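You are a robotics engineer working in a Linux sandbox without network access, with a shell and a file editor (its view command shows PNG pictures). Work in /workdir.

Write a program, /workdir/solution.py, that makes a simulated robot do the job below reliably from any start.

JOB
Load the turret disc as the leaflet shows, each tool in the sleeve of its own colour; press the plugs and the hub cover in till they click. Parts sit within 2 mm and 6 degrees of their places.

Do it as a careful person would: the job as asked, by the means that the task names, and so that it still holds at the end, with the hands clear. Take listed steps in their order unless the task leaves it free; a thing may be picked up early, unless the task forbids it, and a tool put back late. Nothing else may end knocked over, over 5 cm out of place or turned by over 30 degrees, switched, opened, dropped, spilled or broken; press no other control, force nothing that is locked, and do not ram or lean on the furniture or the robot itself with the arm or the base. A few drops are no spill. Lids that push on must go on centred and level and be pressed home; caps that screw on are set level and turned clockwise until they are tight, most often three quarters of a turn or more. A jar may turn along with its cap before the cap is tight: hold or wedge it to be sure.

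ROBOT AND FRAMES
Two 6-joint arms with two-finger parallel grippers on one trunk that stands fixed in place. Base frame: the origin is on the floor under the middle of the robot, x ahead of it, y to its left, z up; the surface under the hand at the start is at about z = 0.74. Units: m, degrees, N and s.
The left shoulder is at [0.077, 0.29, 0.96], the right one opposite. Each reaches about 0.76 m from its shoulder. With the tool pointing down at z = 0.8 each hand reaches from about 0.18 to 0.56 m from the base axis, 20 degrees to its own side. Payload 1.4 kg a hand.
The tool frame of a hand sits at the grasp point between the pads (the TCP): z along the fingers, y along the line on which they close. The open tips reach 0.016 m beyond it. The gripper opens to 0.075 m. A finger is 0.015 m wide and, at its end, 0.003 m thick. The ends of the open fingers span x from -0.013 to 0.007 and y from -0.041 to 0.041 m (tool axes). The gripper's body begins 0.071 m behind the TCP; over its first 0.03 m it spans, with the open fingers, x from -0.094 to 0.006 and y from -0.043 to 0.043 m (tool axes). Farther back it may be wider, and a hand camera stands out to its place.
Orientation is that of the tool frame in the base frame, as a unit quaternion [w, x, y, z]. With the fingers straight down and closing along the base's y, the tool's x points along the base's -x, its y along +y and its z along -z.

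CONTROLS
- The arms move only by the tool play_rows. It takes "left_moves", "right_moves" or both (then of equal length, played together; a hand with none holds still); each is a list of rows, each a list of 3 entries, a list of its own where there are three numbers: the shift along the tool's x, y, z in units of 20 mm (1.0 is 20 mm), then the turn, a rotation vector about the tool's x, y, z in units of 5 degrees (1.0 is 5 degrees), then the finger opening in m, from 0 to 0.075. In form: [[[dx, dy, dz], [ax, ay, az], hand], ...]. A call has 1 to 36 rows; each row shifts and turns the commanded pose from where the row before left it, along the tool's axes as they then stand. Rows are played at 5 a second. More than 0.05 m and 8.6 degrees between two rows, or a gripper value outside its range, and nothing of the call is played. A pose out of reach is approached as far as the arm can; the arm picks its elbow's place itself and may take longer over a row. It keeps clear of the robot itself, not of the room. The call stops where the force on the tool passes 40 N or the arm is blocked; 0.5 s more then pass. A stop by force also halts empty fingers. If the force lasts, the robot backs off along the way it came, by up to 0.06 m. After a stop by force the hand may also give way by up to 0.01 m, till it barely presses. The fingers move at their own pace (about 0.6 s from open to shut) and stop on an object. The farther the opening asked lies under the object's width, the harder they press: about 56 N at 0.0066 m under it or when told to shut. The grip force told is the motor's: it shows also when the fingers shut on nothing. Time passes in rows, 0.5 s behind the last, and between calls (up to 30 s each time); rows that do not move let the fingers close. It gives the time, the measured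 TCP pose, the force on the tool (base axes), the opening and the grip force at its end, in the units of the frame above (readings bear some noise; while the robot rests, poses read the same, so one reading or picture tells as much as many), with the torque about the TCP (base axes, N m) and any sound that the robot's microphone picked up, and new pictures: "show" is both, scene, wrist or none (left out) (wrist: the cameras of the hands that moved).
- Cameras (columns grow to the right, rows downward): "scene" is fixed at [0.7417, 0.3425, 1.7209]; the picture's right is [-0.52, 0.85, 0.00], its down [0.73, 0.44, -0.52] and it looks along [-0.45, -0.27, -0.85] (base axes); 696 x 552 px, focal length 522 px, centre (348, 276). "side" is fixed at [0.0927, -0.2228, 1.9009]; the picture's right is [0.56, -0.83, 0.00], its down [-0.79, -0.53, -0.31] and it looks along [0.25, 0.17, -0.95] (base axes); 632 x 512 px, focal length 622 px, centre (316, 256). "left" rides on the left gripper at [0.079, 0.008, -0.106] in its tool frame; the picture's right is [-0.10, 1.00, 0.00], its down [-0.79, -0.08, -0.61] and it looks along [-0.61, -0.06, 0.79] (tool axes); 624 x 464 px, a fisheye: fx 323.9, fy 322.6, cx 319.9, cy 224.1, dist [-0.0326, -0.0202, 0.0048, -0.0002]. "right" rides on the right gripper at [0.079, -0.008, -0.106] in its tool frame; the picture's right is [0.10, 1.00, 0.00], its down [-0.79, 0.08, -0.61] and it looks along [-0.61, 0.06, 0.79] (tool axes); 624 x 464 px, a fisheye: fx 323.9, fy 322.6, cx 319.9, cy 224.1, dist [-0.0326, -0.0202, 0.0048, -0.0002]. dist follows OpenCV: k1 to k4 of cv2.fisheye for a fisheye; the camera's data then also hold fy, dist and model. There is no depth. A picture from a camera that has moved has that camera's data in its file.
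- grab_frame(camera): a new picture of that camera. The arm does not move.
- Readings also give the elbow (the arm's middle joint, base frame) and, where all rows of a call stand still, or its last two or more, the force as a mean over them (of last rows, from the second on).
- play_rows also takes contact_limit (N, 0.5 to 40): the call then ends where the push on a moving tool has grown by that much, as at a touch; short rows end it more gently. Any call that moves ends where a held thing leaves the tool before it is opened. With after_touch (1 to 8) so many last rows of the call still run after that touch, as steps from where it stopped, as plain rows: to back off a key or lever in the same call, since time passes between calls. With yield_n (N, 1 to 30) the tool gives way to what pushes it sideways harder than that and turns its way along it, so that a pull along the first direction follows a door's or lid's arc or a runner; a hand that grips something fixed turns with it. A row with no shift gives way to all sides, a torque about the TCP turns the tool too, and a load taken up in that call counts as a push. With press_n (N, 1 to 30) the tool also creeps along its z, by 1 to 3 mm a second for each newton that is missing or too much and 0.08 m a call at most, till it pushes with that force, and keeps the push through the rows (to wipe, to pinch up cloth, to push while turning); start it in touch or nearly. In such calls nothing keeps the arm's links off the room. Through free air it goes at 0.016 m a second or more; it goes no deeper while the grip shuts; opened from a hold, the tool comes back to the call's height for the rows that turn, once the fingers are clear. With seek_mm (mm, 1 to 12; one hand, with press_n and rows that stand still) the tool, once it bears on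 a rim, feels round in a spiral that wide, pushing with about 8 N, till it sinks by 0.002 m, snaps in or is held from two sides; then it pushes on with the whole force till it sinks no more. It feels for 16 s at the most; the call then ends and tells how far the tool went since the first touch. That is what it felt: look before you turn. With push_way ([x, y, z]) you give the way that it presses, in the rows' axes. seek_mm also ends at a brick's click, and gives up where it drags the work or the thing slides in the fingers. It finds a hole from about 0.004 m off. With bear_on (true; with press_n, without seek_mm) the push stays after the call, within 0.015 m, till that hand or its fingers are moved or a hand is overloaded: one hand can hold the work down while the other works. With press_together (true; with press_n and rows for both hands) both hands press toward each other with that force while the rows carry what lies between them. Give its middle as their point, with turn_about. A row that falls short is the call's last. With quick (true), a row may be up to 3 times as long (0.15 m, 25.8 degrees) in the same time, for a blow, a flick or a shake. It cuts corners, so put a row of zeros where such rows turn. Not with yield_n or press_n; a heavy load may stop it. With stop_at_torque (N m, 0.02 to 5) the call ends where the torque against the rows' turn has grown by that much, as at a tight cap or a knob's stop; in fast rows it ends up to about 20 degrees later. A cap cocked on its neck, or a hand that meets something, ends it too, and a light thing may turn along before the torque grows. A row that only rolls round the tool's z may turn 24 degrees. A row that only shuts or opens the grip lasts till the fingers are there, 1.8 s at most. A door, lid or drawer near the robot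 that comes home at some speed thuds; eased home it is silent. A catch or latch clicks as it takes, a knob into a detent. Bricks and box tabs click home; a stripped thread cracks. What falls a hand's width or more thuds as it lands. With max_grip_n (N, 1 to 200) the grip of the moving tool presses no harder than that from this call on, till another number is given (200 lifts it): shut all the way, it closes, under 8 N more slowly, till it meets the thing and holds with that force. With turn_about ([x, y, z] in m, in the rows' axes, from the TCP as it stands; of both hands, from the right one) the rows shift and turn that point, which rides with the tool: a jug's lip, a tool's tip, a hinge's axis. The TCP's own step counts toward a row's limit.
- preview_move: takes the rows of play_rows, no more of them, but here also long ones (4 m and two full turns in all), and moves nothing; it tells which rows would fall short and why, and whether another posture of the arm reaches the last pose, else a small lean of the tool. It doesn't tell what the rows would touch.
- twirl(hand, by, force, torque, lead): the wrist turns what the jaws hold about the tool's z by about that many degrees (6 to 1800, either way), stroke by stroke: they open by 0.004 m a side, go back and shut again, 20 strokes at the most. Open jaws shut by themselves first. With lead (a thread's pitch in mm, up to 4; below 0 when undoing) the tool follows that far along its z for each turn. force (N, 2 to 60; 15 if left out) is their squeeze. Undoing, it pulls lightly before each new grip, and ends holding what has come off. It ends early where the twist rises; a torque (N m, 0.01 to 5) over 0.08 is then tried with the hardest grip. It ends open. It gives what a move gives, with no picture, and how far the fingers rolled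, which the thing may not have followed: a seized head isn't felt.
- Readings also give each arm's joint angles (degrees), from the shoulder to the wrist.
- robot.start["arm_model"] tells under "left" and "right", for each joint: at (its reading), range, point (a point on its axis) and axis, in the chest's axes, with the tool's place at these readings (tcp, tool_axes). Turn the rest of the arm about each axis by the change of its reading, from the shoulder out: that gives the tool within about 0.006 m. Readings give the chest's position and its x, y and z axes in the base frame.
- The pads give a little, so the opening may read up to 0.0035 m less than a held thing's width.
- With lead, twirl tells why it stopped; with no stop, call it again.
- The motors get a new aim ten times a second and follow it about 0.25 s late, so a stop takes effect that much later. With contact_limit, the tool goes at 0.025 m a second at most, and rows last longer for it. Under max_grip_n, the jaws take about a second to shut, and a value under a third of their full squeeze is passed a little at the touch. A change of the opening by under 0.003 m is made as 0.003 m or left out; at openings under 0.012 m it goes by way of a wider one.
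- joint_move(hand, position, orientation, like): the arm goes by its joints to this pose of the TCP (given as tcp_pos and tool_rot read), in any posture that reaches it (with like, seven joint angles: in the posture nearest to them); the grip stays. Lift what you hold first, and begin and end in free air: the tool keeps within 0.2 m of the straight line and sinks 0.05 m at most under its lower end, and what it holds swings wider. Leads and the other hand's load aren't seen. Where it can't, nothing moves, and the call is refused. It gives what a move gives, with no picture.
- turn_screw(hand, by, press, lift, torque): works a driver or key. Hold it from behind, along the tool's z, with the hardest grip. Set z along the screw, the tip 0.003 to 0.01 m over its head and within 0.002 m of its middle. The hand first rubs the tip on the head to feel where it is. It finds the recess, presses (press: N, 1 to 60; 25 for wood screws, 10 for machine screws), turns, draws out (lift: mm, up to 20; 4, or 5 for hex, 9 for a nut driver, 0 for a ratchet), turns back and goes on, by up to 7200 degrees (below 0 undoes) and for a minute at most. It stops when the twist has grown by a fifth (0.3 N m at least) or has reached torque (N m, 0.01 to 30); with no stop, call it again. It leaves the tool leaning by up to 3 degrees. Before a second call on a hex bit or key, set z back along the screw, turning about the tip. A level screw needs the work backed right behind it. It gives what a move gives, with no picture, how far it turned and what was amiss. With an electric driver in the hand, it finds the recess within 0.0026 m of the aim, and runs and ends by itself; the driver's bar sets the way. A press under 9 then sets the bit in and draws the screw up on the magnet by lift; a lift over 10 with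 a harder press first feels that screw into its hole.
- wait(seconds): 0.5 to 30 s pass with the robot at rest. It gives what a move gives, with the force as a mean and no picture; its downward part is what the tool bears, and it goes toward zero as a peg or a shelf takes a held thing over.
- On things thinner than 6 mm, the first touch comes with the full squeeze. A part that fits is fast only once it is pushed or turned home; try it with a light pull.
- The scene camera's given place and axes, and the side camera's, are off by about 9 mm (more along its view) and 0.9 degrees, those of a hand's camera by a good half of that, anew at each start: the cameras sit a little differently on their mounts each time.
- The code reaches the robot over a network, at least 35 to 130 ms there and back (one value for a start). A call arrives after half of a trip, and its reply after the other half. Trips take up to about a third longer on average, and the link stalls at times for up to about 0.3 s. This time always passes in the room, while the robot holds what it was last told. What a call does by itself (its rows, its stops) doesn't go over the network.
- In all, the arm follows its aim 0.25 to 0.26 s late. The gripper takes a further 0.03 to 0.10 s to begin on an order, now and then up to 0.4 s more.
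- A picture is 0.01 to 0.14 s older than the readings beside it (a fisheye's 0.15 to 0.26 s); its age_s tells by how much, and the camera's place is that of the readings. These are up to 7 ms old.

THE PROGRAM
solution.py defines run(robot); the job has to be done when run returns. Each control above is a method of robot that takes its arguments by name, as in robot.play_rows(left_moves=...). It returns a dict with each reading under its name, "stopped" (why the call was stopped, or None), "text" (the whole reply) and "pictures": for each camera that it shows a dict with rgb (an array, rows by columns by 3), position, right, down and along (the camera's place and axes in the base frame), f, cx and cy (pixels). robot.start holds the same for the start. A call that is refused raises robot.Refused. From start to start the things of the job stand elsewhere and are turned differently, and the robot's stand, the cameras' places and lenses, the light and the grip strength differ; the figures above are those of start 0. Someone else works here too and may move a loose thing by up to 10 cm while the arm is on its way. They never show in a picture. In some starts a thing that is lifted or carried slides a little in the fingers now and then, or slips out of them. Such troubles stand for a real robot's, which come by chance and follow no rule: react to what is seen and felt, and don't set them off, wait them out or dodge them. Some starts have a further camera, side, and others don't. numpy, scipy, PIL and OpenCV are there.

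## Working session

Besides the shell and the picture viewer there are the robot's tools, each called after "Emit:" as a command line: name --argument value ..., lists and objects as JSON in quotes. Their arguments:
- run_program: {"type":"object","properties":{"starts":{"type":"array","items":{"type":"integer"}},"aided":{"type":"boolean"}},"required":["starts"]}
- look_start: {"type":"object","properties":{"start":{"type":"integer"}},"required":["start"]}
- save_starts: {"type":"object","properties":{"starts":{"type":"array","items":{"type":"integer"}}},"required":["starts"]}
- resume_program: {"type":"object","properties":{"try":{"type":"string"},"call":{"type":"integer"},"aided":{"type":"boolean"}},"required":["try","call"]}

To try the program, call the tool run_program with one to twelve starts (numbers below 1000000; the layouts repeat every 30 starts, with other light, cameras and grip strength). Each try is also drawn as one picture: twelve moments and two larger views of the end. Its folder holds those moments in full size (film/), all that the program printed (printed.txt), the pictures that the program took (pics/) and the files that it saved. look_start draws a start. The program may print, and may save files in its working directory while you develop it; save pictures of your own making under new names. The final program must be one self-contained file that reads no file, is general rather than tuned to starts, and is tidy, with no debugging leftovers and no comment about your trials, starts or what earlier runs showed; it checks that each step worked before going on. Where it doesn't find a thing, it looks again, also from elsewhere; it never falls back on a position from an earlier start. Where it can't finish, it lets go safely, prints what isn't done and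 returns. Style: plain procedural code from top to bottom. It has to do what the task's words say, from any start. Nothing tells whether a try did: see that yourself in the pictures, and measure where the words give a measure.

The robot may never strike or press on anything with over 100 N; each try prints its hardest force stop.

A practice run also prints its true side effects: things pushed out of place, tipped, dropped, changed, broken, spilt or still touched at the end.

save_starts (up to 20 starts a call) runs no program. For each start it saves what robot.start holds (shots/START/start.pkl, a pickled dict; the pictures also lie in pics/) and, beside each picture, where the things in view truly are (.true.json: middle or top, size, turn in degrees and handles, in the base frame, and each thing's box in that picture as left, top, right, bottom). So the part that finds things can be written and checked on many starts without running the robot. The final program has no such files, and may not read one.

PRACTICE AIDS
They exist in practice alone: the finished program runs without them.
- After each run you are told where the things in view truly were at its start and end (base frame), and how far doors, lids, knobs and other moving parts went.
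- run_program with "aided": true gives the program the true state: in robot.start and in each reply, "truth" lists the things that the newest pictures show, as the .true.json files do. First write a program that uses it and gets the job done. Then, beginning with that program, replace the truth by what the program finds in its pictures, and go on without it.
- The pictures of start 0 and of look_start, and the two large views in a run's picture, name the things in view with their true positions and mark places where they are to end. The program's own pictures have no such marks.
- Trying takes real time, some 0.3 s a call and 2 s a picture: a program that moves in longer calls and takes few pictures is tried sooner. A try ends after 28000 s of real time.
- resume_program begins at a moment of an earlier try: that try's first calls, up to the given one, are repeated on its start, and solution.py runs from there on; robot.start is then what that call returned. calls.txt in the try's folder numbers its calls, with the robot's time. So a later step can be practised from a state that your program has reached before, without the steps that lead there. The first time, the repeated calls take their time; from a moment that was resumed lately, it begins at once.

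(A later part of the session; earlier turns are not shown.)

Emit:
run_program --starts '[0,2,7,8,14,17]'

```text
start 0: the program ran to its end; ended at 52 s after 22 calls; force stops 0; side effects: none; picture: runs/015_start0/film.png
truly, at the start (base frame, m): tool holder middle [0.206, 0.378, 0.775], turned 22.0 degrees; red reducing sleeve middle [0.309, -0.335, 0.758], turned 128.0 degrees; spotting drill middle [0.44, -0.458, 0.786], turned -90.0 degrees; tool holder middle [0.303, 0.087, 0.775], turned -164.0 degrees; blue reducing sleeve middle [0.501, -0.256, 0.758], turned -49.0 degrees; twist drill middle [0.44, -0.296, 0.798], turned -90.0 degrees; tool holder middle [0.222, 0.148, 0.775], turned 26.0 degrees; green reducing sleeve middle [0.443, -0.5, 0.758], turned -2.0 degrees; reamer middle [0.44, -0.404, 0.794], turned -90.0 degrees; tool holder middle [0.239, 0.28, 0.775], turned -114.0 degrees; white reducing sleeve middle [0.214, -0.251, 0.758], turned -145.0 degrees; countersink middle [0.529, -0.085, 0.782], turned -177.0 degrees; tool holder middle [0.525, 0.227, 0.775], turned 104.0 degrees; orange reducing sleeve middle [0.322, -0.452, 0.758], turned 24.0 degrees; bar stop middle [0.416, -0.183, 0.778], turned 165.0 degrees; blanking plug middle [0.208, -0.139, 0.753], turned 153.0 degrees
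truly, at the end (base frame, m): tool holder middle [0.206, 0.378, 0.775], turned 22.0 degrees; red reducing sleeve middle [0.309, -0.335, 0.758], turned 128.0 degrees; spotting drill middle [0.44, -0.458, 0.786], turned -90.0 degrees; tool holder middle [0.303, 0.087, 0.775], turned -164.0 degrees; blue reducing sleeve middle [0.501, -0.256, 0.758], turned -49.0 degrees; twist drill middle [0.44, -0.296, 0.798], turned -90.0 degrees; tool holder middle [0.222, 0.148, 0.775], turned 26.0 degrees; green reducing sleeve middle [0.443, -0.5, 0.758], turned -2.0 degrees; reamer middle [0.44, -0.404, 0.794], turned -90.0 degrees; tool holder middle [0.239, 0.28, 0.775], turned -114.0 degrees; white reducing sleeve middle [0.214, -0.251, 0.758], turned -145.0 degrees; countersink middle [0.529, -0.085, 0.782], turned -177.0 degrees; tool holder middle [0.525, 0.227, 0.775], turned 104.0 degrees; orange reducing sleeve middle [0.322, -0.452, 0.758], turned 24.0 degrees; bar stop middle [0.416, -0.183, 0.778], turned 165.0 degrees; blanking plug middle [0.208, -0.139, 0.753], turned 153.0 degrees

start 2: the program ran to its end; ended at 51 s after 22 calls; force stops 0; side effects: none; picture: runs/015_start2/film.png
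truly, at the start (base frame, m): tool holder middle [0.266, 0.206, 0.775], turned 137.0 degrees; red reducing sleeve middle [0.323, -0.292, 0.758], turned -100.0 degrees; spotting drill middle [0.49, -0.458, 0.786], turned -90.0 degrees; tool holder middle [0.526, 0.385, 0.775], turned 64.0 degrees; blue reducing sleeve middle [0.258, -0.284, 0.758], turned 35.0 degrees; twist drill middle [0.49, -0.296, 0.798], turned -90.0 degrees; tool holder middle [0.505, 0.12, 0.781], turned 176.0 degrees; green reducing sleeve middle [0.373, -0.219, 0.758], turned 10.0 degrees; reamer middle [0.49, -0.404, 0.794], turned -90.0 degrees; tool holder middle [0.347, 0.217, 0.775], turned -19.0 degrees; white reducing sleeve middle [0.416, -0.542, 0.758], turned 113.0 degrees; countersink middle [0.544, -0.119, 0.782], turned -149.0 degrees; tool holder middle [0.349, 0.131, 0.775], turned -119.0 degrees; orange reducing sleeve middle [0.568, -0.4, 0.758], turned -159.0 degrees; bar stop middle [0.567, -0.312, 0.778], turned -114.0 degrees; blanking plug middle [0.261, 0.318, 0.753], turned 0.0 degrees
truly, at the end (base frame, m): tool holder middle [0.266, 0.206, 0.775], turned 137.0 degrees; red reducing sleeve middle [0.323, -0.292, 0.758], turned -100.0 degrees; spotting drill middle [0.49, -0.458, 0.786], turned -90.0 degrees; tool holder middle [0.526, 0.385, 0.775], turned 64.0 degrees; blue reducing sleeve middle [0.258, -0.284, 0.758], turned 35.0 degrees; twist drill middle [0.49, -0.296, 0.798], turned -90.0 degrees; tool holder middle [0.505, 0.12, 0.781], turned 176.0 degrees; green reducing sleeve middle [0.373, -0.219, 0.758], turned 10.0 degrees; reamer middle [0.49, -0.404, 0.794], turned -90.0 degrees; tool holder middle [0.347, 0.217, 0.775], turned -19.0 degrees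; white reducing sleeve middle [0.416, -0.542, 0.758], turned 113.0 degrees; countersink middle [0.544, -0.119, 0.782], turned -149.0 degrees; tool holder middle [0.349, 0.131, 0.775], turned -119.0 degrees; orange reducing sleeve middle [0.568, -0.4, 0.758], turned -159.0 degrees; bar stop middle [0.567, -0.312, 0.778], turned -114.0 degrees; blanking plug middle [0.261, 0.318, 0.753], turned 0.0 degrees

start 7: the program ran to its end; ended at 49 s after 22 calls; force stops 0; side effects: none; picture: runs/015_start7/film.png
truly, at the start (base frame, m): tool holder middle [0.595, 0.166, 0.775], turned 146.0 degrees; red reducing sleeve middle [0.588, -0.497, 0.758], turned -136.0 degrees; spotting drill middle [0.49, -0.508, 0.786], turned -90.0 degrees; tool holder middle [0.288, 0.328, 0.775], turned -27.0 degrees; blue reducing sleeve middle [0.402, -0.582, 0.755], turned -174.0 degrees; twist drill middle [0.49, -0.346, 0.798], turned -90.0 degrees; tool holder middle [0.458, 0.115, 0.781], turned 174.0 degrees; green reducing sleeve middle [0.321, -0.439, 0.758], turned -19.0 degrees; reamer middle [0.49, -0.454, 0.794], turned -90.0 degrees; tool holder middle [0.319, 0.008, 0.775], turned -102.0 degrees; white reducing sleeve middle [0.582, -0.176, 0.758], turned 157.0 degrees; countersink middle [0.624, -0.35, 0.782], turned -150.0 degrees; tool holder middle [0.608, 0.28, 0.775], turned 160.0 degrees; orange reducing sleeve middle [0.505, -0.599, 0.758], turned 142.0 degrees; bar stop middle [0.374, -0.418, 0.778], turned -86.0 degrees; blanking plug middle [0.54, 0.016, 0.753], turned 61.0 degrees
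truly, at the end (base frame, m): tool holder middle [0.595, 0.166, 0.775], turned 146.0 degrees; red reducing sleeve middle [0.588, -0.497, 0.758], turned -136.0 degrees; spotting drill middle [0.49, -0.508, 0.786], turned -90.0 degrees; tool holder middle [0.288, 0.328, 0.775], turned -27.0 degrees; blue reducing sleeve middle [0.402, -0.582, 0.755], turned -174.0 degrees; twist drill middle [0.49, -0.346, 0.798], turned -90.0 degrees; tool holder middle [0.458, 0.115, 0.781], turned 174.0 degrees; green reducing sleeve middle [0.321, -0.439, 0.758], turned -19.0 degrees; reamer middle [0.49, -0.454, 0.794], turned -90.0 degrees; tool holder middle [0.319, 0.008, 0.775], turned -102.0 degrees; white reducing sleeve middle [0.582, -0.176, 0.758], turned 157.0 degrees; countersink middle [0.624, -0.35, 0.782], turned -150.0 degrees; tool holder middle [0.608, 0.28, 0.775], turned 160.0 degrees; orange reducing sleeve middle [0.505, -0.599, 0.758], turned 142.0 degrees; bar stop middle [0.374, -0.418, 0.778], turned -86.0 degrees; blanking plug middle [0.54, 0.016, 0.753], turned 61.0 degrees

start 8: the program ran to its end; ended at 51 s after 22 calls; force stops 0; side effects: none; picture: runs/015_start8/film.png
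truly, at the start (base frame, m): tool holder middle [0.521, 0.237, 0.775], turned 143.0 degrees; red reducing sleeve middle [0.476, -0.264, 0.758], turned -72.0 degrees; spotting drill middle [0.428, -0.341, 0.786], turned -91.0 degrees; tool holder middle [0.457, 0.468, 0.775], turned 166.0 degrees; blue reducing sleeve middle [0.286, -0.357, 0.758], turned 29.0 degrees; twist drill middle [0.429, -0.179, 0.798], turned -91.0 degrees; tool holder middle [0.421, 0.221, 0.781], turned -168.0 degrees; green reducing sleeve middle [0.202, -0.101, 0.758], turned -51.0 degrees; reamer middle [0.428, -0.287, 0.794], turned -91.0 degrees; tool holder middle [0.282, 0.473, 0.775], turned 109.0 degrees; white reducing sleeve middle [0.52, -0.182, 0.758], turned -117.0 degrees; countersink middle [0.491, 0.158, 0.782], turned 84.0 degrees; tool holder middle [0.588, 0.317, 0.775], turned 21.0 degrees; orange reducing sleeve middle [0.495, -0.111, 0.758], turned 112.0 degrees; bar stop middle [0.203, -0.011, 0.778], turned -96.0 degrees; blanking plug middle [0.187, 0.06, 0.753], turned -2.0 degrees
truly, at the end (base frame, m): tool holder middle [0.521, 0.237, 0.775], turned 143.0 degrees; red reducing sleeve middle [0.476, -0.264, 0.758], turned -72.0 degrees; spotting drill middle [0.428, -0.341, 0.786], turned -91.0 degrees; tool holder middle [0.457, 0.468, 0.775], turned 166.0 degrees; blue reducing sleeve middle [0.286, -0.357, 0.758], turned 29.0 degrees; twist drill middle [0.429, -0.179, 0.798], turned -91.0 degrees; tool holder middle [0.421, 0.221, 0.781], turned -168.0 degrees; green reducing sleeve middle [0.202, -0.101, 0.758], turned -51.0 degrees; reamer middle [0.428, -0.287, 0.794], turned -91.0 degrees; tool holder middle [0.282, 0.473, 0.775], turned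 109.0 degrees; white reducing sleeve middle [0.52, -0.182, 0.758], turned -117.0 degrees; countersink middle [0.491, 0.158, 0.782], turned 84.0 degrees; tool holder middle [0.588, 0.317, 0.775], turned 21.0 degrees; orange reducing sleeve middle [0.495, -0.111, 0.758], turned 112.0 degrees; bar stop middle [0.203, -0.011, 0.778], turned -96.0 degrees; blanking plug middle [0.187, 0.06, 0.753], turned -2.0 degrees

start 14: the program ran to its end; ended at 51 s after 22 calls; force stops 0; side effects: none; picture: runs/015_start14/film.png
truly, at the start (base frame, m): tool holder middle [0.264, 0.23, 0.775], turned -49.0 degrees; red reducing sleeve middle [0.53, -0.096, 0.758], turned 121.0 degrees; spotting drill middle [0.453, -0.355, 0.786], turned -88.0 degrees; tool holder middle [0.445, 0.294, 0.781], turned -177.0 degrees; blue reducing sleeve middle [0.261, -0.26, 0.758], turned -64.0 degrees; twist drill middle [0.447, -0.193, 0.798], turned -88.0 degrees; tool holder middle [0.538, 0.308, 0.775], turned -146.0 degrees; green reducing sleeve middle [0.414, -0.449, 0.758], turned 37.0 degrees; reamer middle [0.451, -0.301, 0.794], turned -88.0 degrees; tool holder middle [0.279, 0.315, 0.775], turned 173.0 degrees; white reducing sleeve middle [0.28, -0.31, 0.758], turned 88.0 degrees; countersink middle [0.449, -0.068, 0.782], turned 150.0 degrees; tool holder middle [0.373, 0.29, 0.781], turned -177.0 degrees; orange reducing sleeve middle [0.349, -0.306, 0.758], turned 71.0 degrees; bar stop middle [0.633, -0.301, 0.778], turned 81.0 degrees; blanking plug middle [0.247, 0.405, 0.753], turned 64.0 degrees
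truly, at the end (base frame, m): tool holder middle [0.264, 0.23, 0.775], turned -49.0 degrees; red reducing sleeve middle [0.53, -0.096, 0.758], turned 121.0 degrees; spotting drill middle [0.453, -0.355, 0.786], turned -88.0 degrees; tool holder middle [0.445, 0.294, 0.781], turned -177.0 degrees; blue reducing sleeve middle [0.261, -0.26, 0.758], turned -64.0 degrees; twist drill middle [0.447, -0.193, 0.798], turned -88.0 degrees; tool holder middle [0.538, 0.308, 0.775], turned -146.0 degrees; green reducing sleeve middle [0.414, -0.449, 0.758], turned 37.0 degrees; reamer middle [0.451, -0.301, 0.794], turned -88.0 degrees; tool holder middle [0.279, 0.315, 0.775], turned 173.0 degrees; white reducing sleeve middle [0.28, -0.31, 0.758], turned 88.0 degrees; countersink middle [0.449, -0.068, 0.782], turned 150.0 degrees; tool holder middle [0.373, 0.29, 0.781], turned -177.0 degrees; orange reducing sleeve middle [0.349, -0.306, 0.758], turned 71.0 degrees; bar stop middle [0.633, -0.301, 0.778], turned 81.0 degrees; blanking plug middle [0.247, 0.405, 0.753], turned 64.0 degrees

start 17: the program ran to its end; ended at 52 s after 22 calls; force stops 0; side effects: none; picture: runs/015_start17/film.png
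truly, at the start (base frame, m): tool holder middle [0.272, -0.113, 0.775], turned -153.0 degrees; red reducing sleeve middle [0.25, -0.485, 0.758], turned -132.0 degrees; spotting drill middle [0.467, -0.623, 0.786], turned -93.0 degrees; tool holder middle [0.324, 0.076, 0.775], turned 79.0 degrees; blue reducing sleeve middle [0.312, -0.474, 0.758], turned 130.0 degrees; twist drill middle [0.476, -0.461, 0.798], turned -93.0 degrees; tool holder middle [0.4, 0.258, 0.775], turned 4.0 degrees; green reducing sleeve middle [0.549, -0.587, 0.758], turned 122.0 degrees; reamer middle [0.47, -0.569, 0.794], turned -93.0 degrees; tool holder middle [0.648, 0.143, 0.775], turned 137.0 degrees; white reducing sleeve middle [0.363, -0.584, 0.758], turned -94.0 degrees; countersink middle [0.454, -0.343, 0.782], turned -58.0 degrees; tool holder middle [0.284, 0.198, 0.775], turned 174.0 degrees; orange reducing sleeve middle [0.509, -0.669, 0.758], turned 166.0 degrees; bar stop middle [0.567, -0.397, 0.778], turned 107.0 degrees; blanking plug middle [0.609, -0.265, 0.753], turned -52.0 degrees
truly, at the end (base frame, m): tool holder middle [0.272, -0.113, 0.775], turned -153.0 degrees; red reducing sleeve middle [0.25, -0.485, 0.758], turned -132.0 degrees; spotting drill middle [0.467, -0.623, 0.786], turned -93.0 degrees; tool holder middle [0.324, 0.076, 0.775], turned 79.0 degrees; blue reducing sleeve middle [0.312, -0.474, 0.758], turned 130.0 degrees; twist drill middle [0.476, -0.461, 0.798], turned -93.0 degrees; tool holder middle [0.4, 0.258, 0.775], turned 4.0 degrees; green reducing sleeve middle [0.549, -0.587, 0.758], turned 122.0 degrees; reamer middle [0.47, -0.569, 0.794], turned -93.0 degrees; tool holder middle [0.648, 0.143, 0.775], turned 137.0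 degrees; white reducing sleeve middle [0.363, -0.584, 0.758], turned -94.0 degrees; countersink middle [0.454, -0.343, 0.782], turned -58.0 degrees; tool holder middle [0.284, 0.198, 0.775], turned 174.0 degrees; orange reducing sleeve middle [0.509, -0.669, 0.758], turned 166.0 degrees; bar stop middle [0.567, -0.397, 0.778], turned 107.0 degrees; blanking plug middle [0.609, -0.265, 0.753], turned -52.0 degrees
```

```bash
cd /workdir; ls; wc -l src/* *.py
```

```text
__pycache__
cal.pkl
calv.pkl
dfit.py
exp.py
kin.py
mont.py
oldcal.py
pics
rb.py
runs
shots
solution.py
src
start0
stiff.py
v
vis.py
      0 src/__pycache__
    117 src/a_math.py
    130 src/b_arm.py
     72 dfit.py
     89 exp.py
     26 kin.py
     17 mont.py
     16 oldcal.py
     53 rb.py
     15 solution.py
     18 stiff.py
     36 vis.py
    589 totalwc: src/__pycache__: Is a directory
```

```bash
cd /workdir; cat src/a_math.py src/b_arm.py; cat solution.py
```

```text
import numpy as np
import cv2
from scipy.ndimage import gaussian_filter1d
from scipy.spatial.transform import Rotation

DEG = np.pi / 180
HANDS = ("left", "right")
UP = np.array([0.0, 0.0, 1.0])
DOWN = np.diag([-1.0, 1.0, -1.0, 1.0])


# ---------------------------------------------------------------- poses (4 x 4 matrices, or stacks of them)

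def unit(v):
    return v / (np.linalg.norm(v, axis=-1, keepdims=True) + 1e-12)


def pose(place=(0, 0, 0), turn=np.eye(3)):
    place, turn = np.asarray(place, float), np.asarray(turn, float)
    out = np.zeros(np.broadcast_shapes(place.shape[:-1], turn.shape[:-2]) + (4, 4))
    out[..., :3, :3], out[..., :3, 3], out[..., 3, 3] = turn, place, 1
    return out


def spin(axis, angle):
    """A turn about the x, y or z axis (0, 1, 2)."""
    i, j = (axis + 1) % 3, (axis + 2) % 3
    out = np.zeros(np.shape(angle) + (4, 4)) + np.eye(4)
    out[..., i, i] = out[..., j, j] = np.cos(angle)
    out[..., j, i], out[..., i, j] = np.sin(angle), -np.sin(angle)
    return out


def inverse(t):
    back = np.swapaxes(t[..., :3, :3], -1, -2)
    return pose(-(back @ t[..., :3, 3:])[..., 0], back)


def carry(t, points):
    return np.asarray(points) @ np.swapaxes(t[..., :3, :3], -1, -2) + (t[..., None, :3, 3] if t.ndim > 2 else t[:3, 3])


def from_six(v):
    return pose(v[..., :3], Rotation.from_rotvec(v[..., 3:]).as_matrix())


def to_six(t):
    return np.concatenate([t[..., :3, 3], Rotation.from_matrix(t[..., :3, :3]).as_rotvec()], -1)


def raised(t, height):
    return pose(np.multiply.outer(height, UP)) @ t


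def wrapped(angle):
    return (angle + np.pi) % (2 * np.pi) - np.pi


def heading(t):
    return np.arctan2(t[..., 1, 0], t[..., 0, 0])


def slant(t):
    return np.arccos(np.clip(t[..., 2, 2], -1, 1))


def ring(count, first=0.0):
    angle = first + np.arange(count) * 2 * np.pi / count
    return np.stack([np.cos(angle), np.sin(angle), 0 * angle], 1)


# ---------------------------------------------------------------- arm kinematics

def make_arm(start, hand):
    """Link lengths and joint ranges, with the joints counted from upper arm upright and tool down."""
    model, used = start["arm_model"][hand], [0, 1, 3, 4, 5, 6]
    zero = np.array([0, 0, 90, 90, 90, 0]) * DEG
    chest = pose(start["chest position"])
    frame, points, signs = chest, [], []
    for k, j in enumerate(used):
        axis, point = unit(np.array(model["axis"][j])), np.array(model["point"][j])
        points.append(carry(frame, point))
        signs.append(np.sign((frame[:3, :3] @ axis).sum()))
        frame = frame @ pose(point, Rotation.from_rotvec(axis * (zero[k] - model["at"][j] * DEG)).as_matrix()) @ pose(-point)
    wrist = np.array([points[5][0], points[5][1], points[4][2]])
    links = np.diff([[*points[0][:2], points[1][2]], points[1], points[2], points[3], wrist, carry(frame, model["tcp"])], axis=0)
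    limits = np.sort((np.array(model["range"])[used] * DEG - zero[:, None]) * np.array(signs)[:, None], 1)
    return dict(hand=hand, base=np.array([*points[0][:2], points[1][2]]), links=links * [1, 0, 1], limits=limits)


def joint_frames(arm, q):
    frames = [pose(arm["base"]) @ spin(2, q[..., 0])]
    for k, axis in enumerate((1, 1, 1, 0)):
        frames.append(frames[-1] @ pose(arm["links"][k]) @ spin(axis, q[..., k + 1]))
    return frames + [frames[-1] @ spin(2, q[..., 5]) @ pose(arm["links"][4]) @ DOWN]


def forward(arm, q):
    return joint_frames(arm, q)[-1]


def joints_for(arm, tool):
    """Joint angles for a tool pose; NaN where the arm is too short."""
    _, upper, fore, drop, grip = arm["links"]
    wrist = tool @ DOWN @ pose(-grip)
    x, y, z = np.moveaxis(wrist[..., :3, 3] - arm["base"], -1, 0)
    yaw = np.arctan2(y, x)
    m = spin(2, -yaw) @ wrist
    pitch = np.arctan2(m[..., 0, 2], m[..., 2, 2])
    out = np.hypot(x, y) - arm["links"][0, 0] - drop[2] * np.sin(pitch)
    up = z - drop[2] * np.cos(pitch)
    a, b, span = np.linalg.norm(upper), np.linalg.norm(fore), np.hypot(out, up)
    cosine = (a * a + span * span - b * b) / (2 * a * span)
    shoulder = np.arctan2(out, up) - np.arccos(np.where(np.abs(cosine) < 0.995, cosine, np.nan))
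    forearm = np.arctan2(out - a * np.sin(shoulder), up - a * np.cos(shoulder)) - np.arctan2(fore[0], fore[2])
    return np.stack([yaw, shoulder, forearm - shoulder, wrapped(pitch - forearm), -np.arcsin(np.clip(m[..., 1, 2], -1, 1)),
                     np.arctan2(m[..., 1, 0], m[..., 1, 1])], -1)


# ---------------------------------------------------------------- where a hand truly is

# Per arm: 6 joint offsets, 4 sags (rad per 100 N m), 6 for the camera's mount, 3 for the arm's foot.
TUNE_MEAN = np.r_[np.zeros(6), 0.04, -0.2, 0.8, 1.2, np.zeros(9)]
TUNE_SPREAD = np.r_[np.array([0.8, 0.8, 0.8, 2, 2, 3]) * DEG, 0.08, 0.15, 0.4, 0.8, 0.004, 0.004, 0.007, [0.6 * DEG] * 3, [0.001] * 3]
BACKLASH = 0.12 * DEG


def gravity_load(arm, q):
    frames = joint_frames(arm, q)
    at = [f[..., :3, 3] for f in frames]
    masses = (((at[2] + at[3]) / 2, 1.0, 2), (at[3], 0.5, 3), (at[4], 0.4, 4), ((frames[5] @ [-0.044, 0, -0.1, 1])[..., :3], 0.7, 5))
    return np.stack([sum((np.cross(centre - at[j], -9.81 * kg * UP) * frames[j][..., :3, axis]).sum(-1)
                         for centre, kg, link in masses if link >= j) for j, axis in ((1, 1), (2, 1), (3, 1), (4, 0))], -1)


def joint_error(arm, q, slack, tune):
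    error = tune[:6] + 0 * q
    error[..., 1:5] += gravity_load(arm, q) * tune[6:10] / 100
    error[..., 0] -= BACKLASH * slack
    return error


def modelled_tool(arm, q, slack, tune):
    return pose(tune[16:]) @ forward(arm, q + joint_error(arm, q, slack, tune))


def camera_mount(arm, tune):
    return arm["mount"] @ from_six(tune[10:16])


def tool_now(arm):
    return arm["nudge"] @ modelled_tool(arm, arm["joints"], arm["slack"], arm["tune"])


def readings_for(arm, tool):
    """The joint readings at which the tool truly has this pose."""
    q = joints_for(arm, pose(-arm["tune"][16:]) @ inverse(arm["nudge"]) @ tool)
    return q - joint_error(arm, q, arm["slack"], arm["tune"])


def joint_room(arm, q):
    room = np.minimum(q - arm["limits"][:, 0], arm["limits"][:, 1] - q).min(-1)
    return np.where(np.isnan(room), -1.0, room)


def tool_pose(place, facing, lean):
    """A tool pose whose fingers point down and, by lean, toward the compass direction facing."""
    return pose(place) @ spin(2, facing) @ spin(1, -np.asarray(lean)) @ DOWN


def told_camera(picture):
    axes = np.stack([picture["right"], picture["down"], picture["along"]], 1)
    return pose(picture["position"], Rotation.from_matrix(axes).as_matrix())


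def told_tool(reply, hand):
    return pose(reply[hand + "_tcp_pos"], Rotation.from_quat(np.roll(reply[hand + "_tool_rot"], -1)).as_matrix())


def take_readings(arm, reply):
    hand = arm["hand"]
    told = told_tool(reply, hand)
    if hand in reply["pictures"]:
        camera = told_camera(reply["pictures"][hand])
        arm["pictures"] += 1
        arm["mount"] = arm["mount"] @ from_six(to_six(inverse(told @ arm["mount"]) @ camera) / arm["pictures"])
        told = camera @ inverse(arm["mount"])
    q = joints_for(arm, told)
    arm["slack"] = np.clip(arm["slack"] + (q[0] - arm["joints"][0]) / BACKLASH, -1, 1)
    arm.update(told=told, joints=q, width=reply[hand + "_width"], force=np.array(reply[hand + "_force"]))


def start_arm(start, hand):
    arm, told = make_arm(start, hand), told_tool(start, hand)
    arm.update(side=1 if hand == "left" else -1, tune=TUNE_MEAN.copy(), nudge=np.eye(4), aim=told, joints=joints_for(arm, told),
               slack=0.0, opening=min(start[hand + "_width"], 0.075), held=None, pictures=0, fixes=[], finger_fixes=[],
               mount=inverse(told) @ told_camera(start["pictures"][hand]))
    take_readings(arm, start)
    return arm


# ---------------------------------------------------------------- moving

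def play(job, arm, aims, picture=False, **options):
    """Commands these poses, one a row; the call's reply is returned."""
    aims = list(aims) + [aims[-1]] * picture
    while aims:
        batch, aims = np.array(aims[:36]), aims[36:]
        steps = to_six(inverse(np.concatenate([arm["aim"][None], batch[:-1]])) @ batch)
        rows = [[(s[:3] / 0.02).tolist(), (s[3:] / (5 * DEG)).tolist(), float(arm["opening"])] for s in steps]
        reply = job["robot"].play_rows(**{arm["hand"] + "_moves": rows}, show="wrist" if picture and not aims else "none", **options)
        for each in job["arms"]:
            take_readings(each, reply)
        reply["short"] = bool(reply["stopped"]) or "out of reach" in reply["text"]
        reply["click"] = any(line.startswith("heard") and ("snap" in line or "click" in line) for line in reply["text"].split("\n"))
        job["clicked"] |= reply["click"]
        arm["aim"] = arm["told"] if reply["short"] else batch[-1]
        if reply["short"]:
            break
    return reply


def line_to(arm, aim, step):
    """Poses on the straight line from the commanded pose to another."""
    start = arm["aim"]
    shift, turn = aim[:3, 3] - start[:3, 3], to_six(inverse(start) @ aim)[3:]
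    count = int(max(1, np.ceil(np.linalg.norm(shift) / step), np.ceil(np.linalg.norm(turn) / min(7 * DEG, 5 * step))))
    share = np.arange(1, count + 1)[:, None] / count
    return pose(share * shift) @ start @ from_six(share * np.r_[0, 0, 0, turn])


def joint_path(arm, stops, pace=1.0):
    """Joint angles along straight lines through the stops, eased in and out and spaced to suit the rows."""
    fine = np.concatenate([stops[:1]] + [np.linspace(a, b, 40)[1:] for a, b in zip(stops[:-1], stops[1:])])
    tools = forward(arm, fine)
    steps = to_six(inverse(tools[:-1]) @ tools[1:])
    rows = np.maximum(np.linalg.norm(steps[:, :3], axis=1) / 0.04, np.linalg.norm(steps[:, 3:], axis=1) / (7.5 * DEG)) / pace
    rows = np.r_[0, np.cumsum(rows + 1e-9)]
    count = int(np.ceil(rows[-1])) + 2
    speed = np.minimum(np.minimum(np.arange(1, count + 1), np.arange(count, 0, -1)) / 2.5, 1)
    speed = speed if speed.sum() >= rows[-1] else np.insert(speed, count // 2, 1)
    return np.stack([np.interp(np.cumsum(speed) / speed.sum() * rows[-1], rows, joint) for joint in fine.T], 1)


def set_opening(job, arm, opening, picture=False):
    arm["opening"] = min(opening, 0.075)
    return play(job, arm, [arm["aim"]], picture)
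import sys; sys.path.insert(0,'/workdir')
from rb import Log
for f in ('a_math','b_arm'): exec(open('/workdir/src/%s.py'%f).read())
def run(robot):
    sys.stdout=open('out.txt','w',buffering=1)
    robot=Log(robot); job=dict(robot=robot,arms=[start_arm(robot.start,h) for h in HANDS],clicked=False)
    def go(arm,az,rad,z,turn,lean,pic=True):
        a=az*DEG*arm['side']; q=readings_for(arm,tool_pose([arm['base'][0]+rad*np.cos(a),arm['base'][1]+rad*np.sin(a),z],a+turn*DEG*arm['side'],lean*DEG))
        assert joint_room(arm,q)>0.03,(az,rad,q/DEG)
        r=play(job,arm,forward(arm,joint_path(arm,np.array([joints_for(arm,arm['aim']),q]))),pic)
        if r['short']: print(az,rad,r['text'][-300:])
    for arm in job['arms']: go(arm,45,0.26,1.02,0,0,False)
    for arm in job['arms']:
        for p in ((62,0.27,1.0,0,-4),(28,0.26,1.0,-12,-5),(-8,0.25,1.0,0,-6),(-45,0.28,1.0,0,-3),(-52,0.43,0.96,20,12),(-28,0.42,0.96,-35,10),(-12,0.42,0.96,5,11),(18,0.42,0.96,0,10),(48,0.42,0.96,0,10)): go(arm,*p)
        go(arm,45,0.26,1.02,0,0,False)
```

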